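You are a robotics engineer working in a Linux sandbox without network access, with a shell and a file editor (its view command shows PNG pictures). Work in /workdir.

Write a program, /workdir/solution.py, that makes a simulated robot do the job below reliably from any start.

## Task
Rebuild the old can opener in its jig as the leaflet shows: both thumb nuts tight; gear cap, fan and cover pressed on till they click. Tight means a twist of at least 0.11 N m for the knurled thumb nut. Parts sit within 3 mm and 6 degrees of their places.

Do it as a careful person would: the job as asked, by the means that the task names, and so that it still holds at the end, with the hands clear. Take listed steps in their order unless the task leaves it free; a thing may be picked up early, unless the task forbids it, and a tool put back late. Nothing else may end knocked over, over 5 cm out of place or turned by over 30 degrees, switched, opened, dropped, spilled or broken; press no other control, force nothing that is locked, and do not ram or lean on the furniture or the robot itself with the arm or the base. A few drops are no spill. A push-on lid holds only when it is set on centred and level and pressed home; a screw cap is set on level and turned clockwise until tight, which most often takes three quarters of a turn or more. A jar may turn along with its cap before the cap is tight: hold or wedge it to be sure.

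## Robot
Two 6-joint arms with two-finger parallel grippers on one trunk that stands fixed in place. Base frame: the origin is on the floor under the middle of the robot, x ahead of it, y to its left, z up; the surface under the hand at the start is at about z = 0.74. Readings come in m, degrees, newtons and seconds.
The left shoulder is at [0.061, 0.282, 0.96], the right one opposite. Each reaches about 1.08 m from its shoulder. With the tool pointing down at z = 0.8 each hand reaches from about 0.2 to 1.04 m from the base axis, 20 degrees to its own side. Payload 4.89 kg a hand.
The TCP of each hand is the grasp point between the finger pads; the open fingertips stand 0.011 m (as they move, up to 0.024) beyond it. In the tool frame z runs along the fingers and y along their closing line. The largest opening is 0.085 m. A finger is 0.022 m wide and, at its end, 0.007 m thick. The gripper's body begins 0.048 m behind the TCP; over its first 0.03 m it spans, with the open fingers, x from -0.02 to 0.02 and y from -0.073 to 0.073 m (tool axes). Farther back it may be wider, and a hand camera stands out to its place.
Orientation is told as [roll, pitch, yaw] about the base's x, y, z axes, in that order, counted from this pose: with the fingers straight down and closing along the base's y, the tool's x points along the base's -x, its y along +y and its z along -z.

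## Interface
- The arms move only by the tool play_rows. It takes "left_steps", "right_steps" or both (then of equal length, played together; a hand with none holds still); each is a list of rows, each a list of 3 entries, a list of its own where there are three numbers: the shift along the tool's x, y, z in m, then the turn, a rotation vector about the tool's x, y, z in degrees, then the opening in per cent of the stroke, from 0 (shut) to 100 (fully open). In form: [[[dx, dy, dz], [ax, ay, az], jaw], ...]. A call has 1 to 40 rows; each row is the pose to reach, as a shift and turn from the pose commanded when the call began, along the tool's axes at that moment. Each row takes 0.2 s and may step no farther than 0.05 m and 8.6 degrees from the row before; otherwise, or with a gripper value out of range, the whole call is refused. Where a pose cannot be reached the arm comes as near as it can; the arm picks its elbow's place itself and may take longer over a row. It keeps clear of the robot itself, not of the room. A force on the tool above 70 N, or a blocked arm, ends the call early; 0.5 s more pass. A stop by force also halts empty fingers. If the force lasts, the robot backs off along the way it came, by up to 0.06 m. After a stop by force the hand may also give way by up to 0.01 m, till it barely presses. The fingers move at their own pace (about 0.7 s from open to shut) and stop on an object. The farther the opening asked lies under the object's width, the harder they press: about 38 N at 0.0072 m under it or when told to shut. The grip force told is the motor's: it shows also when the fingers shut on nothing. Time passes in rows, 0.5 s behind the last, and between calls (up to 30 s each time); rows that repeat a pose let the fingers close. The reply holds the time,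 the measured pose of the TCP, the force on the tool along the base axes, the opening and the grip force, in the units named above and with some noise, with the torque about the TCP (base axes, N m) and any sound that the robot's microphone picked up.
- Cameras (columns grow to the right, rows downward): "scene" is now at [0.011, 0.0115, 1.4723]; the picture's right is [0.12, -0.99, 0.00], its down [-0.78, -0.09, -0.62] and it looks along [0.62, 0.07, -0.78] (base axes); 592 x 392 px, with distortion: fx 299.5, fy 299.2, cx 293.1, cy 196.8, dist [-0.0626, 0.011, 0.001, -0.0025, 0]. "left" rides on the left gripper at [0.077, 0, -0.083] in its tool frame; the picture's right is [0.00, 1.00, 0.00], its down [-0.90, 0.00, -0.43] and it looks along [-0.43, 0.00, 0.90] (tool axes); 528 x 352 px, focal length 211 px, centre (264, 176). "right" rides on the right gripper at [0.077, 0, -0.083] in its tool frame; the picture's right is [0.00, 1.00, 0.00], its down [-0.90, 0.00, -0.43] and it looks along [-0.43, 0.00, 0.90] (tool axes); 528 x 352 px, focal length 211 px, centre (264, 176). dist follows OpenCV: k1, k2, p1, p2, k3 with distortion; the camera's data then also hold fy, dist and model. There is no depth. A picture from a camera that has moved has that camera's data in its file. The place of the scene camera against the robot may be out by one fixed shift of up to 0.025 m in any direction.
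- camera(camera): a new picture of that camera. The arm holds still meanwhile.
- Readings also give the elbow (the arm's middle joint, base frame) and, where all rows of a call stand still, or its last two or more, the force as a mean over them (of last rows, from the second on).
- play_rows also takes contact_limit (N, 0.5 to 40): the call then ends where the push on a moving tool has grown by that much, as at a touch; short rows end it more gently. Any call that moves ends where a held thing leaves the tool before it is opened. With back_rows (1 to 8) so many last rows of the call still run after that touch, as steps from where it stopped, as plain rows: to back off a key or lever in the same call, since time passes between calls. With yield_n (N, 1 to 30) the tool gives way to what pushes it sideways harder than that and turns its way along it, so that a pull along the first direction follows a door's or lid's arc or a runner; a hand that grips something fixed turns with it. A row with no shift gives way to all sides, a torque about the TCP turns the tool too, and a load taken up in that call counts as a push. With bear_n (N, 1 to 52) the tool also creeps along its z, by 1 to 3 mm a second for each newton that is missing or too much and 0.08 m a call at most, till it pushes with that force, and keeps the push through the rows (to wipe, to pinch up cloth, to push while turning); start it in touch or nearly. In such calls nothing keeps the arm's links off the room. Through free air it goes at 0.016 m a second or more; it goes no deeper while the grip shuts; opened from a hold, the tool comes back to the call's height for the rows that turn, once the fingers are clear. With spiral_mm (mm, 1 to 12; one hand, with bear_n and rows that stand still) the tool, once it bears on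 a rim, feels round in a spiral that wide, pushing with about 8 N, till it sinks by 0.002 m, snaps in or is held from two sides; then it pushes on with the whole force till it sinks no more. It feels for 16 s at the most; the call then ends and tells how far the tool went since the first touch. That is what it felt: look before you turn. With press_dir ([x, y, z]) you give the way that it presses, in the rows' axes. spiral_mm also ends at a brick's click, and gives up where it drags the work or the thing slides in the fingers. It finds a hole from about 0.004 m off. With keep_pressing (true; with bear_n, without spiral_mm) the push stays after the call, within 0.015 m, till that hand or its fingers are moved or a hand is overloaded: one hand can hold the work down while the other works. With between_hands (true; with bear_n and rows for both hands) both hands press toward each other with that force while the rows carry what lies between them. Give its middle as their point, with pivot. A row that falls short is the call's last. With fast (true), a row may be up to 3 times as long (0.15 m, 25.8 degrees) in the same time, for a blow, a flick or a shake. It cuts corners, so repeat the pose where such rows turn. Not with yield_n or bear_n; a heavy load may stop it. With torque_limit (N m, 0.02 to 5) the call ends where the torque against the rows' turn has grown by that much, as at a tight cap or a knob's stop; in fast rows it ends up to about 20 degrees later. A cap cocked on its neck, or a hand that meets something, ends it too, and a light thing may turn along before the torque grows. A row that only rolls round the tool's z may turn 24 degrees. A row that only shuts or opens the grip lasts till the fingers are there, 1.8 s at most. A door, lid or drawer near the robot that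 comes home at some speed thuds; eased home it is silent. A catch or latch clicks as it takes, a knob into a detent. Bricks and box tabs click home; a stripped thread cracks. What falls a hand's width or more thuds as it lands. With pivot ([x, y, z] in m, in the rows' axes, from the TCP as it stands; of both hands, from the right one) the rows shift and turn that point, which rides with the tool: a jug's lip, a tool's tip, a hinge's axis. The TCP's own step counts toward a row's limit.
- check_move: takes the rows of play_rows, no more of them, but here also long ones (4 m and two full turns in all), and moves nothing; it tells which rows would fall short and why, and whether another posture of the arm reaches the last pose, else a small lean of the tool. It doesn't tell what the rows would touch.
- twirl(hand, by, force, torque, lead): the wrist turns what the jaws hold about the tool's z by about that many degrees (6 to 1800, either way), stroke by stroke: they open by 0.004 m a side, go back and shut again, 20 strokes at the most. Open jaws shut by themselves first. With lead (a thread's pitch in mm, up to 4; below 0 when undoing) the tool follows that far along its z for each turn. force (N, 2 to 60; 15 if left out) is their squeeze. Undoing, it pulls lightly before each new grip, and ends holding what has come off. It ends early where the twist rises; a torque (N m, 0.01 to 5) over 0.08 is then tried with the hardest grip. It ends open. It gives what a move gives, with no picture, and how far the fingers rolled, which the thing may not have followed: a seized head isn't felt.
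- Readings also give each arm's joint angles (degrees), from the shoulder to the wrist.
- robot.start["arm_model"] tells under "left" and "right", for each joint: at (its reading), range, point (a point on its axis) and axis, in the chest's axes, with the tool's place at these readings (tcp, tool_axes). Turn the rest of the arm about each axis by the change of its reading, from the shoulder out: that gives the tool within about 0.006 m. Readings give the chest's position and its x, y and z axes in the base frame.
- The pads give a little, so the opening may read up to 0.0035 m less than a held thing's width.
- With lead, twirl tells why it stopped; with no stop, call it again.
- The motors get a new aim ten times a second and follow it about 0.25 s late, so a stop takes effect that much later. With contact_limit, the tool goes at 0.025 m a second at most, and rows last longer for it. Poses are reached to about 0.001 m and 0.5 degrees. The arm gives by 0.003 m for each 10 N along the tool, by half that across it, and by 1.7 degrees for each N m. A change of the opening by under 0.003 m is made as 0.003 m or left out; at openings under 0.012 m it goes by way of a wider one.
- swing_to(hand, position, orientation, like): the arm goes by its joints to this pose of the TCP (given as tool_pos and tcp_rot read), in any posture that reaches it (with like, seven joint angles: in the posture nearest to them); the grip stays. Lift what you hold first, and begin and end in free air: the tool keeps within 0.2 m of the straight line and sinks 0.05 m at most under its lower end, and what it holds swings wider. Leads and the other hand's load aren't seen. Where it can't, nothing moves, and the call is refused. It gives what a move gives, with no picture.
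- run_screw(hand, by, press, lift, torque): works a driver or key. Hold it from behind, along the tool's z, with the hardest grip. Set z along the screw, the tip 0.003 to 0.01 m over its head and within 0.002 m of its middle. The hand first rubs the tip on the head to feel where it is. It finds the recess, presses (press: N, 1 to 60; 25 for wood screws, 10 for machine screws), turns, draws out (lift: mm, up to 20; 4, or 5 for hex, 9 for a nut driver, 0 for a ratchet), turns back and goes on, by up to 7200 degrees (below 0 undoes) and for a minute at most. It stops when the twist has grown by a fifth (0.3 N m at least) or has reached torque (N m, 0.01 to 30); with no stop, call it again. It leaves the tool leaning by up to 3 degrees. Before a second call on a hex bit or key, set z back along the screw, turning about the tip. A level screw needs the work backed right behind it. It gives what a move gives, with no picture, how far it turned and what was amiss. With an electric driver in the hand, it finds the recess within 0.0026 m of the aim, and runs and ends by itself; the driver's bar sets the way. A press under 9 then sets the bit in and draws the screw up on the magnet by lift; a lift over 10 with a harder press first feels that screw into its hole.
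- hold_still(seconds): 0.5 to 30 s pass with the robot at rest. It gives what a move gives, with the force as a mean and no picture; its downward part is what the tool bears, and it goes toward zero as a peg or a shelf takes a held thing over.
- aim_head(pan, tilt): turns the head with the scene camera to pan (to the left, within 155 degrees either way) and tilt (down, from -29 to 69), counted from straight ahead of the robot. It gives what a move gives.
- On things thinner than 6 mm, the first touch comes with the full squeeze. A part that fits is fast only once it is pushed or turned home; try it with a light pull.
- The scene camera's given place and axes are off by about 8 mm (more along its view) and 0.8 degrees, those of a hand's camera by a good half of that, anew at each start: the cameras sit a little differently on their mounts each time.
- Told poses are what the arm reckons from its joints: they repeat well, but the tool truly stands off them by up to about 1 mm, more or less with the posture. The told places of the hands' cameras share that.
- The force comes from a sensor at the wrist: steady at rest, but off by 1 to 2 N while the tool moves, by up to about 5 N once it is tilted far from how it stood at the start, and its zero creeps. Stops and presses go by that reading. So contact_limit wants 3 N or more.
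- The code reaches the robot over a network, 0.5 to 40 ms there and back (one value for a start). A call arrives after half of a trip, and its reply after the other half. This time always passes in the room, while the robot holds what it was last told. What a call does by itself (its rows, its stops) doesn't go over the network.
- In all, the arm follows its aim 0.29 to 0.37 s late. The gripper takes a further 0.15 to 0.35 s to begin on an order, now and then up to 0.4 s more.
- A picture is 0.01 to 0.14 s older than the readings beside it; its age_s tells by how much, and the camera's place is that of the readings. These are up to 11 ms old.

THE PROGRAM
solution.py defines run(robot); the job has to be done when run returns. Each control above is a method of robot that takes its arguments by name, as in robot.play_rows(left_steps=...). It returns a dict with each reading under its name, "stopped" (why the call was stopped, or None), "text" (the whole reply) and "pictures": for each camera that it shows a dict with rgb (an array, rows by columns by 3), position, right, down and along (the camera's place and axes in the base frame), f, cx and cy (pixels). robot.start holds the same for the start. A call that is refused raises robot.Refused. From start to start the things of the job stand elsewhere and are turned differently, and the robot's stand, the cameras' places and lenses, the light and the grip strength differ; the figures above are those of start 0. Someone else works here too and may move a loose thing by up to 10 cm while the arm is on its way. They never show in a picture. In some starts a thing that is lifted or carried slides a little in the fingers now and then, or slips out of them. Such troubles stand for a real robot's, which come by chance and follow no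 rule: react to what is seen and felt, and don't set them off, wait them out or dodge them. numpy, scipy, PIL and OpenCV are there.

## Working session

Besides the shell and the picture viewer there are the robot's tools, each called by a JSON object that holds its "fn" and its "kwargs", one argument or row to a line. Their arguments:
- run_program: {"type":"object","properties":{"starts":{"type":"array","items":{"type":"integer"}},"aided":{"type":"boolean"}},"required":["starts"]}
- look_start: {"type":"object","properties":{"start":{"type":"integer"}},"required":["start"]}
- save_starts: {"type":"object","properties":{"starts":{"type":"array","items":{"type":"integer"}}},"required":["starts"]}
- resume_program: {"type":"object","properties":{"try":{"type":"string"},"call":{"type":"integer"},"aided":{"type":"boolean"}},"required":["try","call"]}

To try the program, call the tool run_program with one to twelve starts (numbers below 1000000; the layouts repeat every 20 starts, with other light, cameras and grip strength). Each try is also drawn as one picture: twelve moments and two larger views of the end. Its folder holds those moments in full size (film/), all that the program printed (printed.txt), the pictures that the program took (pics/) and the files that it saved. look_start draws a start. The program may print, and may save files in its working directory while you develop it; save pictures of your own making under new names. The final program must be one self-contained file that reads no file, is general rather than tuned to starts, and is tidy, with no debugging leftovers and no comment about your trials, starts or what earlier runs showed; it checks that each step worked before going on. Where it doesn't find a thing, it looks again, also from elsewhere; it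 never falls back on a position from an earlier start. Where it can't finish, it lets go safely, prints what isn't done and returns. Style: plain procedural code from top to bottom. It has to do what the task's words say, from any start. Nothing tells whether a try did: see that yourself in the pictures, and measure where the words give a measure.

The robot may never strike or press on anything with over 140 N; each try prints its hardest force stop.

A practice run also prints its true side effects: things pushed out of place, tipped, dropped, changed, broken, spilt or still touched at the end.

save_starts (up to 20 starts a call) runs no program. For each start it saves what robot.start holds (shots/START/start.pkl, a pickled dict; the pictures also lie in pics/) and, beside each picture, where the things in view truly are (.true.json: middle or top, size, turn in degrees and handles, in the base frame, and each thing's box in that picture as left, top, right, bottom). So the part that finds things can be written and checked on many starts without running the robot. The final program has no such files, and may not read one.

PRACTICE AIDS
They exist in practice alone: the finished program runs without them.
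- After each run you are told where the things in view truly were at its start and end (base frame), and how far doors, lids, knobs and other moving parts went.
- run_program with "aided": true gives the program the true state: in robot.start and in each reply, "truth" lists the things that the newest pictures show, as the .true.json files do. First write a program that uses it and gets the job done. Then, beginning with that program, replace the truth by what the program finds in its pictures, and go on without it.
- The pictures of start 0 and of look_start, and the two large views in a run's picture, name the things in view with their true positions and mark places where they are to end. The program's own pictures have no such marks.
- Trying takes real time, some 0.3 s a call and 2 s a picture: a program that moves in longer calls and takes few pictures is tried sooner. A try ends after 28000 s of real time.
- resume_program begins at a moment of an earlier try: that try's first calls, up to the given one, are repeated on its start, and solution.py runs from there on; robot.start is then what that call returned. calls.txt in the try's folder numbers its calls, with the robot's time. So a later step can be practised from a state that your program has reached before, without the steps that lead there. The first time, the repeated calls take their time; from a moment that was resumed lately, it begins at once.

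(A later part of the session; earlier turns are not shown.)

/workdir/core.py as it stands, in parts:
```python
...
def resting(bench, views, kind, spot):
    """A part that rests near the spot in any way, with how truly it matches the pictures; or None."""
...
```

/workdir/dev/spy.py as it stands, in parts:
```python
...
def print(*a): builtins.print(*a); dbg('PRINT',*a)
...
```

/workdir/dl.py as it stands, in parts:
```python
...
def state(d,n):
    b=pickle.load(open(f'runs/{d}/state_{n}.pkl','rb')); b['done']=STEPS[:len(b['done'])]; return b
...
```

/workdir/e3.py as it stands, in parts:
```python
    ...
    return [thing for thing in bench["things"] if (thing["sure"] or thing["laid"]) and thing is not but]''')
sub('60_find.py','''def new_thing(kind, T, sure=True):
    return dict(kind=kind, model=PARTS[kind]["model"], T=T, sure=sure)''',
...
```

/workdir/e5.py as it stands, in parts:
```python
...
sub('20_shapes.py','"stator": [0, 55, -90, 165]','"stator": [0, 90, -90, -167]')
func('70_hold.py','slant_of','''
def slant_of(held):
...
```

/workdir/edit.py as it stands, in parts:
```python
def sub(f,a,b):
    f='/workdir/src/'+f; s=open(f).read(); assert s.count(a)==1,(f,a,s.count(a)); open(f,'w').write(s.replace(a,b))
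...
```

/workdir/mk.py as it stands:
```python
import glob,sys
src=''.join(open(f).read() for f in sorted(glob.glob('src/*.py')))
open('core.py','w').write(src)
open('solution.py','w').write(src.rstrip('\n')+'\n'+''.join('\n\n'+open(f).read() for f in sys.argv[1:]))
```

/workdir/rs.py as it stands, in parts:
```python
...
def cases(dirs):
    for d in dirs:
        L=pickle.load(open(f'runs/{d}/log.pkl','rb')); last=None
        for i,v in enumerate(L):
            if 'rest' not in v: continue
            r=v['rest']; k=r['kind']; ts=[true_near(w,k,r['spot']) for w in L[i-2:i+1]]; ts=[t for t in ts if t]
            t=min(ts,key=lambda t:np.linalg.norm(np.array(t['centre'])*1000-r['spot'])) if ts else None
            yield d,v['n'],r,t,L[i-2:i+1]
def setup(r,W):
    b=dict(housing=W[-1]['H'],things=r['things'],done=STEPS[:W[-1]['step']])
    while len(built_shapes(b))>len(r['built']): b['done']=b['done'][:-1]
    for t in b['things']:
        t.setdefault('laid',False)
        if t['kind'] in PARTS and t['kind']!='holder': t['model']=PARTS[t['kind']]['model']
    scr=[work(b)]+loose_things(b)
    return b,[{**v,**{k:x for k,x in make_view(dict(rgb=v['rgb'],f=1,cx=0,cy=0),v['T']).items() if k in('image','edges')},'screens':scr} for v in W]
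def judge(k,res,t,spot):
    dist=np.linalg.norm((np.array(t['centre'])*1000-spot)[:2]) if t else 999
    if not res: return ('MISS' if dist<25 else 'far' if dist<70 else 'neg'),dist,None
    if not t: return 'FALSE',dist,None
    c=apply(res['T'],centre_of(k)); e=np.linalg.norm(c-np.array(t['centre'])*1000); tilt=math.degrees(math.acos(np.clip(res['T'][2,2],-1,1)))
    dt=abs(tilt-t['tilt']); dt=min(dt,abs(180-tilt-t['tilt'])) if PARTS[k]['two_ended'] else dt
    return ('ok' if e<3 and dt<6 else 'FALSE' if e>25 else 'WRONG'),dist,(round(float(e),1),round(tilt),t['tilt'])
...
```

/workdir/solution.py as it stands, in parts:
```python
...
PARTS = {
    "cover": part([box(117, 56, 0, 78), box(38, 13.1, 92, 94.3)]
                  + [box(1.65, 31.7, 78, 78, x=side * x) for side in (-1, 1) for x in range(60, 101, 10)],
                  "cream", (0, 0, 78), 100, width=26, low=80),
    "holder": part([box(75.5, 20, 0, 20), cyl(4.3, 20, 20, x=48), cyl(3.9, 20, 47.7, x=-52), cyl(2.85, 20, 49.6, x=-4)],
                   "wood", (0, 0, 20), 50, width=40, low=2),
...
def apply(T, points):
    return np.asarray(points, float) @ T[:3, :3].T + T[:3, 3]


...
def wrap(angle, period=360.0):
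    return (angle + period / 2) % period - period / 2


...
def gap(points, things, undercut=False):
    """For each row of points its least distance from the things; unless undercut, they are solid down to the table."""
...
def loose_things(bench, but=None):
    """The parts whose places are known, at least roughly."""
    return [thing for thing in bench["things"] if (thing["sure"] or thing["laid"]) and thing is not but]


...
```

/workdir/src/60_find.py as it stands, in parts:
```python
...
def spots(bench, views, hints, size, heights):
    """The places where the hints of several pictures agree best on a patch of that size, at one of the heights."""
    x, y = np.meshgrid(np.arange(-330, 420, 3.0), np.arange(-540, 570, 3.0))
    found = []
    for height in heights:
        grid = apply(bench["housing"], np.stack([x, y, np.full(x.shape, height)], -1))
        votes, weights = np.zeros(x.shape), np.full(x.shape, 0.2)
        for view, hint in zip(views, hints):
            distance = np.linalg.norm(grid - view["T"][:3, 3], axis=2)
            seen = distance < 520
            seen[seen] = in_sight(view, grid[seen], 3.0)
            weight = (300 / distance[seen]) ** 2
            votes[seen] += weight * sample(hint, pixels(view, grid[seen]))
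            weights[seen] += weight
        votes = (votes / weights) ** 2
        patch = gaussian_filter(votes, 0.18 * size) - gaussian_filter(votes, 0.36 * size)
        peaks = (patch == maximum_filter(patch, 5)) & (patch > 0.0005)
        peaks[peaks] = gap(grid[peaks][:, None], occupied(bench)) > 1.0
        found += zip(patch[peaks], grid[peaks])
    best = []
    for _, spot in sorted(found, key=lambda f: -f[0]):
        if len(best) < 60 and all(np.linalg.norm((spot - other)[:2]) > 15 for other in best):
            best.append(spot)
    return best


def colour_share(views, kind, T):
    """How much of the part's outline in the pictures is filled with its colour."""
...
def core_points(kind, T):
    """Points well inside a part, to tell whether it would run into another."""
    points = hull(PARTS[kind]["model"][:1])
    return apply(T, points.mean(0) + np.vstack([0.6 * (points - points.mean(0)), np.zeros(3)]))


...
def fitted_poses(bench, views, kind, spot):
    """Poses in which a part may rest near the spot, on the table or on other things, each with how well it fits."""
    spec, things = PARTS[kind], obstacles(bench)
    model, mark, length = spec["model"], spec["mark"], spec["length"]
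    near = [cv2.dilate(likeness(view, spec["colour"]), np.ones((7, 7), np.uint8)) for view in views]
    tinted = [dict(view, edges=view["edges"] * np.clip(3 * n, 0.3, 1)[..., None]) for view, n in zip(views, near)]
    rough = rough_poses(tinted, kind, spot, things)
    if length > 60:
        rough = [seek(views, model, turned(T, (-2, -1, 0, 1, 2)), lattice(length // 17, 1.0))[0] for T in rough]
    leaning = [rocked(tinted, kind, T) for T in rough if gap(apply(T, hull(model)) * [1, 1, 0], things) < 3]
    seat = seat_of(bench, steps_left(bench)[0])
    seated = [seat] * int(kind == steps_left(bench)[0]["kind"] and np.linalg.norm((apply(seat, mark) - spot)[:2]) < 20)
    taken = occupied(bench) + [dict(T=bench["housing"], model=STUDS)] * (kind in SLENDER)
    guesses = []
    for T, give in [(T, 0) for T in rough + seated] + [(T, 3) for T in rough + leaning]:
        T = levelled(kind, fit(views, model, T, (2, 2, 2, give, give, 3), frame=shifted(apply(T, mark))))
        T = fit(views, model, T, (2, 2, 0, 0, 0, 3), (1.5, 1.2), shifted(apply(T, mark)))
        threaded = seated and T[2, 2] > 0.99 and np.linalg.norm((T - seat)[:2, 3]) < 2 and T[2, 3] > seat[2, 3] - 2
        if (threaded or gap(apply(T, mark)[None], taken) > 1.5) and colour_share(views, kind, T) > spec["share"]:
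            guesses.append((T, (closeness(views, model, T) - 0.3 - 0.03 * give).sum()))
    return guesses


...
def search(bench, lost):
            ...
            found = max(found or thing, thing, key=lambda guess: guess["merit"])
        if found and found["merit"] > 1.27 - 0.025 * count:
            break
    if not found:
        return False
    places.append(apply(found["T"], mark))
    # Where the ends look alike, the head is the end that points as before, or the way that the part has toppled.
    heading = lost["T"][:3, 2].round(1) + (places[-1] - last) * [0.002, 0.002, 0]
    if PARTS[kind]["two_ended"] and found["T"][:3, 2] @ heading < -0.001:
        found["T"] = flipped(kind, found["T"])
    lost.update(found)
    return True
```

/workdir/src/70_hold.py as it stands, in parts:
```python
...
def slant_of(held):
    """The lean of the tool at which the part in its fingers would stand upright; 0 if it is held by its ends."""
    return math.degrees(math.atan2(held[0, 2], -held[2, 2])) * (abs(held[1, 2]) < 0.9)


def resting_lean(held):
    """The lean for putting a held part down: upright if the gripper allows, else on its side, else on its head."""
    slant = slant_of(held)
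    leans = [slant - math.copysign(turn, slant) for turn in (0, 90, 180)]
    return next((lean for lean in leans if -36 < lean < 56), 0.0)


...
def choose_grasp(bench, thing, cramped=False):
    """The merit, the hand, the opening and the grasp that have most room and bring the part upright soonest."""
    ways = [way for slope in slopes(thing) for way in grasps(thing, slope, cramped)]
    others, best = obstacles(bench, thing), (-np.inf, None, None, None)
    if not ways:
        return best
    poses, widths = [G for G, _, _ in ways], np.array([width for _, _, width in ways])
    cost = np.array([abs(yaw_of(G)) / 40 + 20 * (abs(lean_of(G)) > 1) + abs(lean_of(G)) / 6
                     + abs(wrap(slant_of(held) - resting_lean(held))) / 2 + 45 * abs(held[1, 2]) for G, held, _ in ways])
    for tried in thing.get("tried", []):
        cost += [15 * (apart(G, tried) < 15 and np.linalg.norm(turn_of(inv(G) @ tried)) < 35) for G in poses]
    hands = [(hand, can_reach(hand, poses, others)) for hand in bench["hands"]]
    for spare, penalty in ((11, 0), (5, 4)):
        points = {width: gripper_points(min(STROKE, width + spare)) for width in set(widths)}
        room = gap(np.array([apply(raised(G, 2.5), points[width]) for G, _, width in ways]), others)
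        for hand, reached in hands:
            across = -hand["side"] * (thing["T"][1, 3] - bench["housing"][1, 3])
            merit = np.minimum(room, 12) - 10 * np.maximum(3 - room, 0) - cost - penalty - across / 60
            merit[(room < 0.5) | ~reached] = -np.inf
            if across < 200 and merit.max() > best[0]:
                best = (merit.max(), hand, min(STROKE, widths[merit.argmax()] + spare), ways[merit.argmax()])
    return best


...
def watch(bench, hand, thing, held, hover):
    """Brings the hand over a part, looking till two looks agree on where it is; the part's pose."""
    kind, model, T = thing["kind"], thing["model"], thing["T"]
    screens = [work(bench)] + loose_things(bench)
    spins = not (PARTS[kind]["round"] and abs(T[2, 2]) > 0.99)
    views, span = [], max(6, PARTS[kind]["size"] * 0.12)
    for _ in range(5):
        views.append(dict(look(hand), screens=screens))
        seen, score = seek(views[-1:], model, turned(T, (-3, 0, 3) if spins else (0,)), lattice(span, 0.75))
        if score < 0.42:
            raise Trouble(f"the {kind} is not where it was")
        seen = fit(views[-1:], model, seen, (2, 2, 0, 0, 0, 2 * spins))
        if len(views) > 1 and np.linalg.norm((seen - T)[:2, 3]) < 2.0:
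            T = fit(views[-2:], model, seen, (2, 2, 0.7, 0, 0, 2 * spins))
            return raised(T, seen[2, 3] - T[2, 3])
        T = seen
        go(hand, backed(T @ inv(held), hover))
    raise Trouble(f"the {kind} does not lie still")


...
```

```bash
cd /workdir && cat src/20_shapes.py src/35_room.py; cat t55.py t40.py
```

```text
# ---------------------------------------------------------------- the kit and the bench

def cyl(r, z0, z1, x=0.0, y=0.0, bore=0.0):
    return dict(round=True, x=x, y=y, a=r, b=r, z0=z0, z1=z1, hole=bore)


def box(a, b, z0, z1, x=0.0, y=0.0, wall=0.0):
    """A box of half sizes a and b; with a wall it is an open frame."""
    return dict(round=False, x=x, y=y, a=a, b=b, z0=z0, z1=z1, hole=wall)


def part(model, colour, mark, size, width, low, aside=0.0, bellies=(), share=0.14, two_ended=False):
    """A kind of part, with its foot at the origin.

    It shows a patch of that colour and size around the point mark, which fills at least that share of its outline.
    The fingers close on it along its y, across that width, with their tips low above its foot and aside from its
    middle. If it has fallen over they take it by one of its bellies, each given as a height and a width. The ends
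    of a two-ended part look alike.
    """
    length = max(max(2 * s["a"], 2 * s["b"], s["z1"]) for s in model)
    return dict(model=model, colour=colour, mark=np.array(mark, float), size=size, width=width, low=low, aside=aside,
                bellies=bellies or [(low + 4, width)], share=share, two_ended=two_ended, round=model[0]["round"],
                length=length)


def step(kind, x, y, entry, seat, rest=None, yaw=0, finish=None):
    """Where a part goes, with the heights of its foot as it meets its place, when home and where the hand leaves it."""
    return dict(kind=kind, x=x, y=y, yaw=yaw, entry=entry, seat=seat, rest=rest or seat, finish=finish)


PARTS = {
    "cover": part([box(117, 56, 0, 78), box(38, 13.1, 92, 94.3)]
                  + [box(1.65, 31.7, 78, 78, x=side * x) for side in (-1, 1) for x in range(60, 101, 10)],
                  "cream", (0, 0, 78), 100, width=26, low=80),
    "holder": part([box(75.5, 20, 0, 20), cyl(4.3, 20, 20, x=48), cyl(3.9, 20, 47.7, x=-52), cyl(2.85, 20, 49.6, x=-4)],
                   "wood", (0, 0, 20), 50, width=40, low=2),
    "stator": part([box(21.7, 38, 0, 20, x=2.2), box(13.2, 34, 0, 20, x=37.1), box(15, 19, 0, 29.5, x=38),
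                    cyl(14, 20, 20), cyl(3, 20, 20, y=30), cyl(3, 20, 20, y=-30)],
                   "copper", (38, 0, 29), 16, width=76, low=3, aside=8, bellies=[(10, 76)], share=0.03),
    "gear": part([cyl(31.7, 0, 8.4, bore=4), cyl(7.5, 8.4, 17.8, bore=4)],
                 "white", (0, 0, 9), 30, width=15.5, low=9.7, bellies=[(4.2, 62)], share=0.24),
    "idler": part([cyl(27.4, 12, 17.2), cyl(7.1, 17.2, 26, bore=3.1), cyl(7.5, 0, 12, bore=3.1)],
                  "red", (0, 0, 17), 27, width=14.5, low=18.3, bellies=[(14.6, 54), (4, 15)]),
    "weight": part([box(10, 38, 0, 32)], "grey", (0, 0, 28), 26, width=76, low=20, bellies=[(16, 76)],
                   two_ended=True),
    "bridge": part([box(9, 38, 0, 8), cyl(4.5, 8, 8), cyl(3.05, 8, 8, y=30), cyl(3.05, 8, 8, y=-30)],
                   "white", (0, 0, 8), 26, width=76, low=1.5, two_ended=True),
    "fan": part([cyl(18.85, 0, 1.6), cyl(7, 11, 12)], "blue", (0, 0, 7), 18, width=38, low=1.5),
    "rotor": part([cyl(12.9, 38.8, 57), cyl(4, 57, 84), cyl(6.7, 18.6, 38.8), cyl(4, 0, 18.6)],
                  "white", (0, 0, 55), 13, width=8, low=60, bellies=[(48, 26), (70, 8), (82, 8), (26, 13.4), (5, 8)]),
    "switch": part([box(5, 14, 0, 20), box(2, 3, 20, 23)], "black", (0, 0, 16), 11, width=28, low=12, aside=7),
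    "bush": part([cyl(9, 7.3, 15, bore=4.3), cyl(5.8, 0, 7.3, bore=4.3)], "bronze", (0, 0, 13), 9, width=18, low=8.5),
    "nut": part([cyl(8.7, 0, 10, bore=2.9)], "brass", (0, 0, 8), 9, width=18, low=3, bellies=[(5, 18)],
                share=0.27, two_ended=True),
    "spacer": part([cyl(6, 0, 20, bore=2.8)], "brass", (0, 0, 16), 7, width=12, low=11, share=0.27, two_ended=True),
    "cap": part([cyl(7.8, 0, 9.7), cyl(3.9, 0, 0)], "black", (0, 0, 8), 8, width=16, low=2),
    "shaft": part([cyl(3.9, 0, 43.7)], "steel", (0, 0, 25), 8, width=8, low=24, bellies=[(28, 8), (42, 8), (2, 8)],
                  two_ended=True),
    "pin": part([cyl(2.85, 0, 45.6)], "black", (0, 0, 25), 8, width=6, low=24, bellies=[(28, 6), (44, 6), (2, 6)],
                share=0.03, two_ended=True)}
SLENDER = ("shaft", "pin", "rotor")

# The tilts at which a part comes to rest, where these are not simply on its foot, its side or its head.
TILTS = {"cover": [0], "holder": [0], "stator": [0, 90, -90, -167], "gear": [0, 90, 159, 180],
         "idler": [0, 31, 90, 157, 180], "bush": [0, 66, 90, 180], "rotor": [0, 77, 90, 105]}

STEPS = [
    step("bush", 0, 72, 24.2, 17), step("bush", 0, 0, 24.2, 17),
    step("shaft", 0, 72, 32, 16), step("pin", 0, 33, 31.7, 16),
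    step("gear", 0, 72, 61, 32),
    step("cap", 0, 72, 61, 54, 55.3, finish="press"), step("idler", 0, 33, 63, 31.7),
    step("rotor", 0, 0, 32, 16),
    step("spacer", 30, 0, 96, 34, 44), step("spacer", -30, 0, 96, 34, 44),
    step("stator", 0, 0, 100, 54, yaw=-90),
    step("bridge", 0, 0, 100, 74, yaw=-90),
    step("nut", 30, 0, 96, 82, 86, finish="screw"), step("nut", -30, 0, 96, 82, 86, finish="screw"),
    step("fan", 0, 0, 101, 91, 94, finish="press"),
    step("switch", 0, -70, 24.7, 16, yaw=-90), step("weight", 0, -96.8, 26.8, 16, yaw=-90),
    step("cover", 0, 0, 37, 30, 31.5, yaw=-90, finish="press")]

# Against the green mat, as logarithms: red over green, blue over green and brightness; then how far each may be off.
COLOURS = {
    "cream": (0.11, 0.07, 0.40, 0.06, 0.08, 0.20), "white": (0.10, 0.17, 0.45, 0.07, 0.07, 0.20),
    "steel": (0.10, 0.17, 0.10, 0.07, 0.07, 0.45), "grey": (0.09, 0.20, -0.15, 0.07, 0.07, 0.25),
    "black": (0.10, 0.17, -0.75, 0.08, 0.09, 0.35), "wood": (0.45, -0.03, -0.35, 0.13, 0.10, 0.35),
    "red": (0.90, 0.00, -0.25, 0.20, 0.15, 0.40), "blue": (-0.30, 0.45, -0.05, 0.20, 0.20, 0.50),
    "copper": (0.55, -0.45, -0.10, 0.18, 0.30, 0.45), "bronze": (0.42, -0.35, -0.15, 0.15, 0.20, 0.50),
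    "brass": (0.22, -0.50, -0.10, 0.12, 0.28, 0.50)}

STUDS = [cyl(2.5, 35, 95.7, x=30), cyl(2.5, 35, 95.7, x=-30)]
FITTINGS = STUDS + [
    cyl(10.75, 17, 24.2, y=72, bore=6.2), cyl(10.75, 17, 24.2, bore=6.2), cyl(6.8, 17, 31.7, y=33, bore=3.15),
    cyl(6.5, 17, 35, x=30), cyl(6.5, 17, 35, x=-30), box(15.9, 2.95, 17, 54.9, y=-39),
    box(17.65, 8.75, 17, 24.7, y=-70, wall=3.1), box(41.7, 13.65, 17, 26.8, y=-96.8, wall=3)]
HOUSING = FITTINGS + [box(49.5, 111.45, 36.8, 36.8), box(55.9, 118.3, 30, 30)]

# What the arms keep clear of, in the housing's frame.
JIG = [box(71, 138, 0, 14), box(56, 118, 0, 17), box(45, 7, 0, 60, y=127), box(94, 12, 0, 6)] + [
    s for side in (-1, 1) for s in (box(3.5, 118, 0, 37, x=side * 53), box(56, 3.5, 0, 37, y=side * 115),
                                    box(7, 92, 0, 28, x=side * 63), box(30, 8, 0, 28, y=side * 127))]
LEAFLET = [box(120, 205, 0, 1.2 * z + 15, x=336 + 0.51 * z, y=-162) for z in (0, 15, 33, 54, 80, 111, 148, 192, 225)]
TAP_KIT = [cyl(19, 0, 27, x=90, y=-461), cyl(18, 0, 20, x=-58, y=-494), cyl(18, 0, 20, x=10, y=-493),
           box(190, 200, 0, 45, x=85, y=-713), box(190, 200, 0, 120, x=85, y=-780)]
WALLS = [box(900, 50, 0, 900, y=640), box(50, 900, 0, 900, x=490)]


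def gripper_points(width):
    """Points on the underside of the gripper and its camera, in the tool frame."""
    tip, inner = tip_depth(width), width / 2
    outline = [(inner, tip, 11), (inner + 7, tip, 11), (inner + 13.5, tip - 6, 11), (inner + 33, tip - 47, 14),
               (max(inner + 33, 68), -70, 14)]
    points = []
    for a, b in zip(outline, outline[1:]):
        for y, z, half in np.linspace(a, b, 5):
            points += [(x, side * y, z) for x in np.linspace(-half, half, 5) for side in (-1, 1)]
    points += [(x, side * (inner + y), tip - 44) for x in (-20, 20) for y in (0, 7, 14) for side in (-1, 1)]
    points += [(x, y, -48) for x in (-20, 0, 20) for y in range(-30, 31, 15)]
    points += [(x, y, -66) for x in range(-56, 105, 16) for y in range(-32, 33, 16)]
    points += [(x, y, -130) for x in (-60, 0, 60, 104) for y in (-60, 0, 60)]
    return np.array(points, float)


def gap(points, things, undercut=False):
    """For each row of points its least distance from the things; unless undercut, they are solid down to the table."""
    least = np.full(points.shape[:-1], 99.0)
    for thing in things:
        p = apply(inv(thing["T"]), points)
        for s in thing["model"]:
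            x, y = abs(p[..., 0] - s["x"]), abs(p[..., 1] - s["y"])
            if s["round"]:
                aside = np.hypot(x, y) - s["a"]
            else:
                x, y = x - s["a"], y - s["b"]
                aside = np.hypot(np.maximum(x, 0), np.maximum(y, 0)) + np.minimum(np.maximum(x, y), 0)
            above = np.maximum(p[..., 2] - s["z1"], s["z0"] - p[..., 2]) if undercut else p[..., 2] - s["z1"]
            outside = np.hypot(np.maximum(aside, 0), np.maximum(above, 0))
            least = np.minimum(least, outside + np.minimum(np.maximum(aside, above), 0))
    return least.min(-1)


def seat_of(bench, task, height=None):
    """The pose of a step's part when it is home, or with its foot at another height."""
    return bench["housing"] @ pose(task["x"], task["y"], height or task["seat"], task["yaw"])


def built_shapes(bench):
    """The shapes of the parts that are in, in the housing's frame."""
    shapes = []
    for task in bench["done"]:
        for s in PARTS[task["kind"]]["model"]:
            x, y, z = apply(pose(task["x"], task["y"], task["seat"], task["yaw"]), [s["x"], s["y"], 0])
            a, b = (s["b"], s["a"]) if task["yaw"] else (s["a"], s["b"])
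            shapes.append(dict(s, x=x, y=y, a=a, b=b, z0=s["z0"] + z, z1=s["z1"] + z))
    return shapes


def loose_things(bench, but=None):
    """The parts whose places are known, at least roughly."""
    return [thing for thing in bench["things"] if (thing["sure"] or thing["laid"]) and thing is not but]


def work(bench):
    """The jig and the housing with all that is in it."""
    return dict(T=bench["housing"], model=JIG + FITTINGS + built_shapes(bench))


def obstacles(bench, but=None):
    return [work(bench), dict(T=bench["housing"], model=LEAFLET + TAP_KIT + WALLS)] + loose_things(bench, but)


def wrist_joints(hand, T):
    """Where the wrist's joints are with the tool at T, or None if that is beyond the arm's reach or roll."""
    centre = T[:3, 3] - 242 * T[:3, 2]
    dx, dy, _ = centre - hand["shoulder"]
    azimuth = math.atan2(dy, dx) + hand["side"] * math.asin(134 / max(134, math.hypot(dx, dy)))
    normal = np.array([-math.sin(azimuth), math.cos(azimuth), 0])
    forward = np.cross(T[:3, 2], normal)
    middle = centre - 100 * forward / np.linalg.norm(forward)
    first = middle + hand["side"] * 127 * normal
    roll = math.degrees(math.atan2(forward @ T[:3, 1], -forward @ T[:3, 0]))
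    if 158 < np.linalg.norm(first - hand["shoulder"]) < 800 and first[0] > 173 and abs(roll) < 160:
        return np.array([centre, middle, first])
    return None


def arm_fits(hand, poses, things):
    """For each pose of the tool, whether the arm reaches it and stays off the table and the things."""
    joints = [wrist_joints(hand, T) for T in poses]
    joints = np.array([np.zeros((3, 3)) if j is None else j for j in joints])
    return (joints[..., 2].min(1) > TABLE + 72) & (gap(joints, things) > 68)


def can_reach(hand, poses, things, lift=40.0):
    """For each pose of the tool, whether the arm fits there and can lift straight up from it."""
    return arm_fits(hand, poses, things) & arm_fits(hand, [raised(T, lift) for T in poses], things)


from rs import *
ims=[]; m=PARTS['stator']['model']
L=spylog('036_start120'); th=[v for v in L if v['n']==102][0]['rest']['result']
for v in L:
    if v['n'] in range(97,107) or v['n'] in range(193,199):
        print(v['n'],v['tag'],'lean %.0f yaw %.0f'%(lean_of(v['tool']),yaw_of(v['tool'])),'score %.2f'%seek([v],m,turned(th['T'],(-3,0,3)),lattice(6,.75))[1],'share %.3f'%colour_share([v],'stator',th['T']))
        if v['tag']=='watch' or v['n']==100: ims.append(overlay(v,[(m,th['T'])],2,(320,320)))
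ims=ims[:4]
while len(ims)<4: ims.append(ims[0]*0)
L=spylog('036_start121'); V=[v for v in L if v['tag']=='inspect'][:3]; H=V[0]['H']
T=H@pose(-196,-200,0)@shifted([0,0,0],[0,90,0])@shifted([-53,0,-14.7]); T=seek(V,m,turned(T,(-2,0,2)),lattice(5,1))[0]
print('121',seek(V,m,[T])[1],closeness(V,m,T).mean(),colour_share(V,'stator',T)); ims+=[overlay(v,[(m,T)],2,(320,320)) for v in V]
grid(ims,4,'v/a.png')
from rs import *
hands=state('030_start73',476)['hands']
want={(a.split(':')[0],int(a.split(':')[1])) for a in sys.argv[1:]}
for d,n,r,t,W in cases(sorted({w[0] for w in want})):
    if (d,n) not in want: continue
    b,V=setup(r,W); b['hands']=hands; t0=time.time(); th=resting(b,V,r['kind'],r['spot']); t1=time.time()
    s='%s:%d %s %s %.0fs'%(d[4:],n,r['kind'],judge(r['kind'],th,t,r['spot']),t1-t0)
    if th:
        m,h,o,g=choose_grasp(b,th); s+=' merit %.2f grasp %.0f'%(th['merit'],m)
        if g: s+=' %s open %.0f yaw %.0f lean %.0f slant %.0f at %s %.1fs'%(h['name'],o,yaw_of(g[0]),lean_of(g[0]),slant_of(g[1]),apply(inv(g[1]),[0,0,tip_depth(g[2])]).round(),time.time()-t1)
    print(s.replace('np.float64',''),flush=True)
    if th and not g:
        b['things'].append(th); t2=time.time(); nb=in_the_way(b,th); print('  in the way:',nb and nb['kind'],'%.1fs'%(time.time()-t2))
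```

```bash
cd /workdir && cp -r src src_ctx9a && cat > ed9.py <<'EOF'
from edit import *
sub('70_hold.py','''        if score < 0.42:
''','''        if score < (0.42 if T[2, 2] > 0.99 else 0.33):
''')
sub('70_hold.py','''                     + abs(wrap(slant_of(held) - resting_lean(held))) / 2 + 45 * abs(held[1, 2]) for G, held, _ in ways])
''','''                     + abs(wrap(slant_of(held) - resting_lean(held))) / 2 + 45 * abs(held[1, 2])
                     for G, held, _ in ways])
''')
sub('60_find.py','np.arange(-330, 420, 3.0)','np.arange(-390, 420, 3.0)')
sub('60_find.py','''        if (threaded or gap(apply(T, mark)[None], taken) > 1.5) and colour_share(views, kind, T) > spec["share"]:
''','''        apart_from_others = gap(core_points(kind, T), loose_things(bench), undercut=True) > 0
        on_coil = kind == "stator" and T[2, 0] < -0.9
        coloured = on_coil or colour_share(views, kind, T) > spec["share"]
        if coloured and apart_from_others and (threaded or gap(apply(T, mark)[None], taken) > 1.5):
''')
sub('60_find.py','''    if PARTS[kind]["two_ended"] and found["T"][:3, 2] @ heading < -0.001:
''','''    alike = PARTS[kind]["two_ended"] or kind == "cap" and abs(found["T"][2, 2]) < 0.7
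    if alike and found["T"][:3, 2] @ heading < -0.001:
''')
EOF
python3 ed9.py && python3 mk.py && awk 'length>120' solution.py; cat rs.py | head -70; cat t50.py pl.py
```

```text
from dl import *
def cases(dirs):
    for d in dirs:
        L=pickle.load(open(f'runs/{d}/log.pkl','rb')); last=None
        for i,v in enumerate(L):
            if 'rest' not in v: continue
            r=v['rest']; k=r['kind']; ts=[true_near(w,k,r['spot']) for w in L[i-2:i+1]]; ts=[t for t in ts if t]
            t=min(ts,key=lambda t:np.linalg.norm(np.array(t['centre'])*1000-r['spot'])) if ts else None
            yield d,v['n'],r,t,L[i-2:i+1]
def setup(r,W):
    b=dict(housing=W[-1]['H'],things=r['things'],done=STEPS[:W[-1]['step']])
    while len(built_shapes(b))>len(r['built']): b['done']=b['done'][:-1]
    for t in b['things']:
        t.setdefault('laid',False)
        if t['kind'] in PARTS and t['kind']!='holder': t['model']=PARTS[t['kind']]['model']
    scr=[work(b)]+loose_things(b)
    return b,[{**v,**{k:x for k,x in make_view(dict(rgb=v['rgb'],f=1,cx=0,cy=0),v['T']).items() if k in('image','edges')},'screens':scr} for v in W]
def judge(k,res,t,spot):
    dist=np.linalg.norm((np.array(t['centre'])*1000-spot)[:2]) if t else 999
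    if not res: return ('MISS' if dist<25 else 'far' if dist<70 else 'neg'),dist,None
    if not t: return 'FALSE',dist,None
    c=apply(res['T'],centre_of(k)); e=np.linalg.norm(c-np.array(t['centre'])*1000); tilt=math.degrees(math.acos(np.clip(res['T'][2,2],-1,1)))
    dt=abs(tilt-t['tilt']); dt=min(dt,abs(180-tilt-t['tilt'])) if PARTS[k]['two_ended'] else dt
    return ('ok' if e<3 and dt<6 else 'FALSE' if e>25 else 'WRONG'),dist,(round(float(e),1),round(tilt),t['tilt'])
if __name__=='__main__':
    from collections import Counter
    C=Counter(); seen=set()
    for d,n,r,t,W in cases(sys.argv[1:]):
        j=judge(r['kind'],r['result'],t,r['spot']); key=(d,r['kind'],j[0],t and tuple(np.round(np.array(t['centre'])*200)))
        if key in seen: continue
        seen.add(key); C[j[0]]+=1
        if j[0]=='ok' and t['tilt']>5: C[r['kind']+str(t['tilt'])]+=1
        if j[0] not in('ok','neg'): print(d,n,r['kind'],j[0],'dist %.0f'%j[1],j[2],t and (t['tilt'],t['foot_top_z']))
    print(C)
from pl import *
P,C=replay('035_start28',pose(660,0,740)); P={p['n']:p for p in P}; H=C['right']['H']
b=dict(housing=H,things=[],done=STEPS[:10],hands=state('030_start73',476)['hands'])
ims=[]
for ns,s in [((296,298,301),(-150,-480,29)),((363,365,368),(-272,-200,29)),((457,459,461),(-272,-200,29)),((797,799,801),(-230,-180,29)),((852,854,856),(-160,-123,29))][int(sys.argv[1])::2]:
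    V=[view(P[n],C) for n in ns]; t0=time.time(); th=resting(b,V,'stator',apply(H,s)); print(ns,tell(th,H),'%.0fs'%(time.time()-t0),flush=True)
    if th: ims+=[overlay(v,[(th['model'],th['T'])],3,(400,330)) for v in V]
grid(ims,3,'v/%s.png'%'ab'[int(sys.argv[1])])
from dl import *
def pics(d):
    out=[]
    for f in sorted(glob.glob(f'runs/{d}/pics/*.json'),key=lambda f:int(f.split('/')[-1].split('_')[0])):
        if 'true' in f: continue
        j=json.load(open(f)); n=int(f.split('/')[-1].split('_')[0]); T=camera_pose(j)
        out.append(dict(n=n,file=f[:-4]+'png',T=T,j=j,hand=f.split('_')[-1][:-5],tool=T@inv(M0)))
    return out
def load(p,width=STROKE):
    rgb=cv2.imread(p['file'])[:,:,::-1].copy(); v=make_view(dict(p['j'],rgb=rgb),p['T'],p['tool'],width); v['rgb']=rgb; return v
def replay(d,H0):
    fn=f'runs/{d}/replay.pkl'; P=[p for p in pics(d) if p['hand']!='scene' and p['n']>0]
    if os.path.exists(fn): return P,pickle.load(open(fn,'rb'))
    out={}
    for name in('right','left'):
        V=[load(p) for p in [p for p in P if p['hand']==name][:13]]
        T,sc=seek(V[:1],HOUSING,turned(H0,(-2,0,2)),lattice(20,2),6); T=fit(V[:1],HOUSING,T,(9,9,0,0,0,3))
        hand=dict(mount=M0.copy()); H,res=calibrate(hand,V[:4]+[V[4+k] for k in(0,5,6)],T)
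        for v in V: v['T']=v['tool']@hand['mount']
        out[name]=dict(mount=hand['mount'],H=H,mat=mat_colour(V,H)); print(name,H[:3,3],res)
    pickle.dump(out,open(fn,'wb')); return P,out
def view(p,C,width=STROKE):
    v=load(p,width); v['T']=v['tool']@C[p['hand']]['mount']; v['mat']=C[p['hand']]['mat']; return v
def tell(th,H):
    if not th: return 'None'
    e=Rotation.from_matrix(th['T'][:3,:3]).as_euler('ZXY',degrees=True)
    return 'at %s ZXY %s merit %.2f'%(apply(inv(H),th['T'][:3,3]).round(1),e.round(1),th['merit'])
```

```bash
cd /workdir && cat > t56.py <<'EOF'
from rs import *
hands=state('030_start73',476)['hands']
part_=int(sys.argv[1])
for k,(d,n,r,t,W) in enumerate(cases(sys.argv[2:])):
    if k%2!=part_: continue
    old=judge(r['kind'],r['result'],t,r['spot'])
    if old[0]=='neg' and k%6>1: continue
    b,V=setup(r,W); b['hands']=hands; t0=time.time(); th=resting(b,V,r['kind'],r['spot'])
    new=judge(r['kind'],th,t,r['spot'])
    print(d[4:],n,r['kind'],old[0],'->',new[0],new[2],th and '%.2f'%th['merit'],'%.0fs'%(time.time()-t0),flush=True)
EOF
ls -d runs/036*; (timeout 500 python3 t56.py 0 036_start120 036_start121 036_start122 036_start123 > a1 2>&1 &) ; timeout 500 python3 t56.py 1 036_start120 036_start121 036_start122 036_start123 > a2 2>&1; sleep 5; cat a1 a2 | sort | sed 's/np.float64//g' | cut -c1-90
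```

```text
runs/036_start120
runs/036_start121
runs/036_start122
runs/036_start123
start120 102 stator ok -> ok (0.5, 90, 90) 1.40 4s
start120 113 stator ok -> ok (0.6, 90, 90) 1.38 4s
start120 124 stator ok -> ok (0.6, 90, 90) 1.33 4s
start120 148 stator ok -> ok (0.7, 90, 90) 1.34 9s
start120 154 stator ok -> ok (0.5, 90, 90) 1.29 8s
start120 160 stator neg -> neg None None 25s
start120 166 stator ok -> ok (0.9, 90, 90) 1.31 8s
start120 192 stator ok -> ok (0.6, 90, 90) 1.36 8s
start120 212 stator ok -> ok (0.3, 90, 90) 1.36 4s
start120 223 stator ok -> ok (0.3, 90, 90) 1.38 4s
start120 248 spacer ok -> ok (0.7, 90, 90) 1.40 0s
start120 267 spacer ok -> ok (0.6, 90, 90) 1.35 1s
start120 288 spacer ok -> ok (0.2, 0, 0) 1.58 0s
start120 307 nut ok -> ok (0.4, 90, 90) 1.35 0s
start120 326 nut ok -> ok (0.4, 90, 90) 1.41 0s
start120 345 nut ok -> ok (0.1, 0, 0) 1.73 0s
start120 77 stator ok -> ok (0.7, 167, 168) 1.51 11s
start120 83 stator ok -> ok (0.6, 167, 168) 1.47 7s
start121 100 stator neg -> neg None None 53s
start121 149 stator neg -> neg None None 35s
start121 155 stator MISS -> ok (0.3, 90, 90) 1.52 4s
start121 223 stator neg -> neg None None 32s
start121 229 stator neg -> neg None None 18s
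start121 284 cap neg -> neg None None 1s
start121 308 cap neg -> neg None None 1s
start121 75 stator MISS -> ok (0.5, 90, 90) 1.46 4s
start122 112 spacer ok -> ok (0.7, 0, 0) 1.57 0s
start122 128 nut ok -> ok (2.1, 0, 180) 1.66 2s
start122 146 bush FALSE -> neg None None 10s
start122 164 cap ok -> ok (1.3, 180, 180) 1.56 2s
start122 185 cap ok -> ok (1.4, 90, 90) 1.16 1s
start122 209 cap ok -> ok (0.6, 90, 90) 1.25 1s
start122 228 cap ok -> ok (1.3, 180, 180) 1.48 1s
start122 247 cap ok -> ok (1.2, 90, 90) 1.17 1s
start122 271 cap ok -> ok (1.5, 90, 90) 1.18 1s
start122 308 cap ok -> ok (1.0, 180, 180) 1.51 1s
start122 327 cap ok -> ok (0.4, 90, 90) 1.21 1s
start122 351 cap ok -> ok (0.8, 90, 90) 1.19 1s
start122 71 spacer ok -> ok (1.2, 90, 90) 1.37 2s
start122 90 spacer ok -> ok (1.7, 90, 90) 1.37 0s
start123 100 stator FALSE -> FALSE (129.3, 67, 168) 1.14 57s
start123 106 stator neg -> neg None None 41s
start123 119 stator ok -> ok (0.5, 167, 168) 1.56 15s
start123 140 stator ok -> ok (0.3, 90, 90) 1.24 4s
start123 164 stator ok -> ok (0.3, 90, 90) 1.27 7s
start123 185 stator ok -> ok (0.6, 0, 0) 1.55 4s
start123 202 switch ok -> ok (0.8, 90, 90) 1.21 11s
start123 226 switch ok -> ok (0.4, 90, 90) 1.26 1s
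start123 245 switch ok -> ok (0.6, 0, 0) 1.27 1s
start123 291 stator neg -> neg None None 8s
start123 315 stator neg -> neg None None 69s
```

```bash
cd /workdir && python3 mk.py && cp solution.py final_037.py && python3 -m pyflakes solution.py 2>&1 | head; tail -5 solution.py; wc solution.py
```

```text
python3.13: No module named pyflakes
            break
        except Trouble as trouble:
            print(f"While clearing the hands, {trouble}.")
    left = [task["kind"] for task in steps_left(bench)]
    print("Not done: " + ", ".join(left) + "." if left else "The can opener is rebuilt.")
 1538 10007 74881 solution.py
```

{"fn": "run_program", "kwargs": {
  "starts": [30,31,32,34]
}}

```text
start 30: the program ran to its end; ended at 888 s after 396 calls; force stops 0; side effects: none; picture: runs/037_start30/film.png
truly, at the start (base frame, m): bronze bush middle [0.517, -0.046, 0.747], turned 25.0 degrees; bronze bush middle [0.78, 0.162, 0.747], turned -100.0 degrees; thick drive shaft middle [0.6, 0.315, 0.766], turned -53.0 degrees; large drive gear middle [0.515, 0.122, 0.749], turned -24.0 degrees; red idler gear middle [0.713, 0.404, 0.753], turned 8.0 degrees; motor rotor middle [0.484, 0.305, 0.782], turned -55.0 degrees; brass spacer middle [0.446, 0.003, 0.75], turned -140.0 degrees; brass spacer middle [0.765, -0.147, 0.75], turned -1.0 degrees; motor stator middle [0.648, -0.263, 0.755], turned -21.0 degrees; bearing bridge middle [0.741, -0.292, 0.744], turned 147.0 degrees; micro switch block middle [0.829, -0.174, 0.751], turned 173.0 degrees; iron foot weight middle [0.799, -0.026, 0.756], turned -179.0 degrees; gear retaining cap middle [0.731, 0.326, 0.745], turned 90.0 degrees; knurled thumb nut middle [0.515, -0.453, 0.745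], turned -60.0 degrees; knurled thumb nut middle [0.73, -0.186, 0.745], turned 159.0 degrees; blue cooling fan middle [0.795, 0.096, 0.746], turned 8.0 degrees
truly, at the end (base frame, m): can opener cover middle [0.66, -0.001, 0.818], turned 90.0 degrees; shaft holder middle [0.631, 0.273, 0.75], turned -53.0 degrees; knurled bonnet nut middle [0.6, -0.495, 0.748], turned -90.0 degrees; blue cartridge middle [0.6, -0.565, 0.774], turned -90.0 degrees; knurled bonnet nut middle [0.67, -0.495, 0.748], turned -90.0 degrees; domed spout nut middle [0.75, -0.46, 0.753], turned -90.0 degrees; red cartridge middle [0.6, -0.62, 0.774], turned -90.0 degrees; cartridge holder middle [0.6, -0.62, 0.746], turned -90.0 degrees; acrylic knob middle [0.745, -0.53, 0.756], turned -90.0 degrees; rubber valve seat middle [0.68, -0.615, 0.746], turned -90.0 degrees; spray diverter middle [0.6, -0.675, 0.761], turned -90.0 degrees
The bush is in its place.
The bush is in its place.
The shaft is in its place.
The pin is in its place.
The gear is in its place.
The cap has clicked home.
The idler is in its place.
The rotor is in its place.
The spacer is in its place.
The spacer is in its place.
The stator is in its place.
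The bridge is in its place.
The nut has taken a twist of 0.18 N m.
The nut is in its place.
The nut has taken a twist of 0.17 N m.
The nut is in its place.
The fan has clicked home.
The switch is in its place.
The weight is in its place.
The cover has clicked home.
The can opener is rebuilt.

start 31: the program ran to its end; ended at 865 s after 392 calls; force stops 0; side effects: none; picture: runs/037_start31/film.png
truly, at the start (base frame, m): bronze bush middle [0.675, 0.261, 0.747], turned -25.0 degrees; bronze bush middle [0.433, 0.088, 0.747], turned -5.0 degrees; thick drive shaft middle [0.592, 0.347, 0.766], turned -103.0 degrees; thin idler pin middle [0.581, 0.301, 0.767], turned -103.0 degrees; large drive gear middle [0.395, 0.233, 0.749], turned 164.0 degrees; red idler gear middle [0.609, 0.469, 0.753], turned -15.0 degrees; motor rotor middle [0.669, 0.314, 0.782], turned 161.0 degrees; brass spacer middle [0.749, -0.021, 0.75], turned 161.0 degrees; brass spacer middle [0.706, -0.082, 0.75], turned -38.0 degrees; motor stator middle [0.427, -0.022, 0.755], turned 67.0 degrees; bearing bridge middle [0.489, -0.369, 0.744], turned -175.0 degrees; micro switch block middle [0.777, -0.134, 0.751], turned 17.0 degrees; iron foot weight middle [0.765, 0.082, 0.756], turned 138.0 degrees; gear retaining cap middle [0.473, 0.132, 0.745], turned 109.0 degrees; knurled thumb nut middle [0.624, -0.236, 0.745], turned -176.0 degrees; knurled thumb nut middle [0.66, -0.278, 0.745], turned -49.0 degrees
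truly, at the end (base frame, m): can opener cover middle [0.61, 0.051, 0.818], turned -91.0 degrees; shaft holder middle [0.58, 0.296, 0.75], turned -103.0 degrees; knurled bonnet nut middle [0.55, -0.445, 0.748], turned -90.0 degrees; knurled bonnet nut middle [0.62, -0.445, 0.748], turned -90.0 degrees; blue cartridge middle [0.55, -0.515, 0.774], turned -90.0 degrees; domed spout nut middle [0.7, -0.41, 0.753], turned -90.0 degrees; red cartridge middle [0.55, -0.57, 0.774], turned -90.0 degrees; acrylic knob middle [0.695, -0.48, 0.756], turned -90.0 degrees; cartridge holder middle [0.55, -0.57, 0.746], turned -90.0 degrees; rubber valve seat middle [0.63, -0.565, 0.746], turned -90.0 degrees; can opener shell middle [0.61, 0.058, 0.794], turned -90.0 degrees; spray diverter middle [0.55, -0.625, 0.761], turned -90.0 degrees; acrylic knob middle [0.777, -0.48, 0.756], turned -90.0 degrees
The bush is in its place.
The bush is in its place.
The shaft is in its place.
The pin is in its place.
The gear is in its place.
The cap has clicked home.
The idler is in its place.
The rotor is in its place.
The spacer is in its place.
The spacer is in its place.
The stator is in its place.
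The bridge is in its place.
The nut has taken a twist of 0.17 N m.
The nut is in its place.
The nut has taken a twist of 0.18 N m.
The nut is in its place.
The fan has clicked home.
The switch is in its place.
The weight is in its place.
The cover has clicked home.
The can opener is rebuilt.

start 32: the program ran to its end; ended at 843 s after 394 calls; force stops 0; side effects: none; picture: runs/037_start32/film.png
truly, at the start (base frame, m): bronze bush middle [0.511, 0.148, 0.747], turned -99.0 degrees; bronze bush middle [0.505, 0.359, 0.747], turned 169.0 degrees; thick drive shaft middle [0.645, 0.389, 0.766], turned -117.0 degrees; thin idler pin middle [0.623, 0.347, 0.767], turned -117.0 degrees; large drive gear middle [0.443, 0.115, 0.749], turned -66.0 degrees; red idler gear middle [0.621, 0.545, 0.753], turned 72.0 degrees; motor rotor middle [0.516, 0.494, 0.782], turned -17.0 degrees; brass spacer middle [0.786, -0.281, 0.75], turned 170.0 degrees; brass spacer middle [0.704, -0.149, 0.75], turned -114.0 degrees; motor stator middle [0.461, -0.25, 0.755], turned 19.0 degrees; bearing bridge middle [0.803, 0.014, 0.744], turned 123.0 degrees; micro switch block middle [0.651, -0.253, 0.751], turned -46.0 degrees; iron foot weight middle [0.804, 0.112, 0.756], turned 27.0 degrees; gear retaining cap middle [0.706, 0.38, 0.745], turned -81.0 degrees; knurled thumb nut middle [0.615, -0.088, 0.745], turned -180.0 degrees; knurled thumb nut middle [0.526, -0.161, 0.745], turned 158.0 degrees
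truly, at the end (base frame, m): can opener cover middle [0.659, 0.1, 0.818], turned -90.0 degrees; shaft holder middle [0.621, 0.343, 0.75], turned -117.0 degrees; knurled bonnet nut middle [0.6, -0.395, 0.748], turned -90.0 degrees; blue cartridge middle [0.6, -0.465, 0.774], turned -90.0 degrees; knurled bonnet nut middle [0.67, -0.395, 0.748], turned -90.0 degrees; domed spout nut middle [0.75, -0.36, 0.753], turned -90.0 degrees; red cartridge middle [0.6, -0.52, 0.774], turned -90.0 degrees; cartridge holder middle [0.6, -0.52, 0.746], turned -90.0 degrees; acrylic knob middle [0.745, -0.43, 0.756], turned -90.0 degrees; rubber valve seat middle [0.68, -0.515, 0.746], turned -90.0 degrees; spray diverter middle [0.6, -0.575, 0.761], turned -90.0 degrees
The bush is in its place.
The bush is in its place.
The shaft is in its place.
The pin is in its place.
The gear is in its place.
The cap has clicked home.
The idler is in its place.
The rotor is in its place.
The spacer is in its place.
The spacer is in its place.
The stator is in its place.
The bridge is in its place.
The nut has taken a twist of 0.17 N m.
The nut is in its place.
The nut has taken a twist of 0.22 N m.
The nut is in its place.
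The fan has clicked home.
The switch is in its place.
The weight is in its place.
The cover has clicked home.
The can opener is rebuilt.

start 34: the program ran to its end; ended at 1095 s after 366 calls; force stops 0; side effects: canner rotor on the floor; picture: runs/037_start34/film.png
truly, at the start (base frame, m): bronze bush middle [0.483, 0.238, 0.747], turned 102.0 degrees; bronze bush middle [0.819, 0.037, 0.747], turned -92.0 degrees; thick drive shaft middle [0.632, 0.346, 0.766], turned -76.0 degrees; large drive gear middle [0.507, 0.038, 0.749], turned 89.0 degrees; red idler gear middle [0.499, 0.324, 0.753], turned -97.0 degrees; motor rotor middle [0.518, 0.161, 0.782], turned -107.0 degrees; brass spacer middle [0.687, -0.302, 0.75], turned -21.0 degrees; brass spacer middle [0.485, -0.068, 0.75], turned 145.0 degrees; motor stator middle [0.629, -0.144, 0.755], turned 126.0 degrees; bearing bridge middle [0.497, -0.324, 0.744], turned 62.0 degrees; micro switch block middle [0.772, -0.289, 0.751], turned -143.0 degrees; iron foot weight middle [0.776, -0.137, 0.756], turned 100.0 degrees; gear retaining cap middle [0.455, 0.438, 0.745], turned 60.0 degrees; knurled thumb nut middle [0.817, -0.305, 0.745], turned 87.0 degrees; knurled thumb nut middle [0.845, -0.132, 0.745], turned 46.0 degrees; blue cooling fan middle [0.444, -0.12, 0.746], turned -87.0 degrees
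truly, at the end (base frame, m): bronze bush middle [0.66, 0.05, 0.764], turned -91.0 degrees; thin idler pin middle [0.66, 0.083, 0.779], turned -80.0 degrees; large drive gear middle [0.659, 0.121, 0.781], turned 88.0 degrees; red idler gear middle [0.661, 0.083, 0.784], turned -98.0 degrees; brass spacer middle [0.687, -0.302, 0.75], turned -21.0 degrees; brass spacer middle [0.485, -0.068, 0.75], turned 145.0 degrees; motor stator middle [0.629, -0.144, 0.755], turned 126.0 degrees; bearing bridge middle [0.497, -0.324, 0.744], turned 62.0 degrees; micro switch block middle [0.772, -0.289, 0.751], turned -143.0 degrees; iron foot weight middle [0.776, -0.137, 0.756], turned 100.0 degrees; gear retaining cap middle [0.659, 0.122, 0.799], turned 60.0 degrees; knurled thumb nut middle [0.817, -0.305, 0.745], turned 87.0 degrees; knurled thumb nut middle [0.845, -0.132, 0.745], turned 46.0 degrees; blue cooling fan middle [0.444, -0.12, 0.746], turned -87.0 degrees; can opener cover middle [0.915, 0.315, 0.787], turned -158.0 degrees; shaft holder middle [0.644, 0.295, 0.75], turned -76.0 degrees
The bush is in its place.
The bush is in its place.
The shaft is in its place.
The pin is in its place.
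The gear is in its place.
The cap has clicked home.
The idler is in its place.
Trying again, as the rotor slipped out of the fingers.
Stopping, as the rotor is not to be found.
Not done: rotor, spacer, spacer, stator, bridge, nut, nut, fan, switch, weight, cover.
```

```bash
cd /workdir; ls runs/037_start34 runs/037_start34/film; sed -n '100,175p' runs/037_start34/calls.txt | cut -c1-200
```

```text
runs/037_start34:
calls.txt
film
film.png
pics
printed.txt
solution.py

runs/037_start34/film:
00_0s.png
01_26s.png
02_61s.png
03_109s.png
04_166s.png
05_208s.png
06_296s.png
07_402s.png
08_606s.png
09_779s.png
10_1037s.png
11_1095s.png
100 182.6 s play_rows
101 182.6 s camera
102 184.1 s play_rows
103 184.2 s camera
104 187.5 s play_rows
105 189.2 s play_rows
106 193.8 s play_rows
107 193.9 s camera
108 196.2 s play_rows
109 197.5 s play_rows
110 198.8 s play_rows
111 202.6 s play_rows
112 204.1 s play_rows
113 206.6 s play_rows
114 208.1 s play_rows
115 208.1 s camera
116 212.2 s play_rows
117 216.5 s play_rows
118 216.5 s camera
119 218.0 s play_rows
120 218.1 s camera
121 220.6 s play_rows
122 222.0 s play_rows
123 226.1 s play_rows
124 226.2 s camera
125 228.5 s play_rows
126 229.8 s play_rows
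127 233.8 s play_rows
128 235.2 s play_rows
129 237.7 s play_rows
130 239.2 s play_rows
131 239.2 s camera
132 243.7 s play_rows
133 247.2 s play_rows
134 247.2 s camera
135 248.9 s play_rows
136 249.0 s camera
137 250.3 s play_rows
138 250.3 s camera
139 252.8 s play_rows
140 254.5 s play_rows
141 259.8 s play_rows
142 259.8 s camera
143 262.2 s play_rows
144 263.4 s play_rows
145 266.0 s play_rows
146 267.9 s play_rows
147 269.8 s play_rows
148 272.2 s play_rows
149 274.4 s play_rows
150 274.4 s camera
151 278.9 s play_rows
152 278.9 s camera
153 280.4 s play_rows
154 280.5 s camera
155 283.0 s play_rows
156 284.5 s play_rows
157 289.4 s play_rows
158 289.4 s camera
159 291.8 s play_rows
160 296.3 s play_rows
161 297.6 s play_rows
162 300.1 s play_rows
163 301.6 s play_rows
164 301.6 s camera
165 305.9 s play_rows
166 306.0 s camera
167 307.3 s play_rows
168 307.3 s camera
169 310.6 s play_rows
170 312.1 s play_rows
171 315.2 s play_rows
172 320.1 s play_rows
173 320.1 s camera
174 324.0 s play_rows
175 324.0 s camera
```

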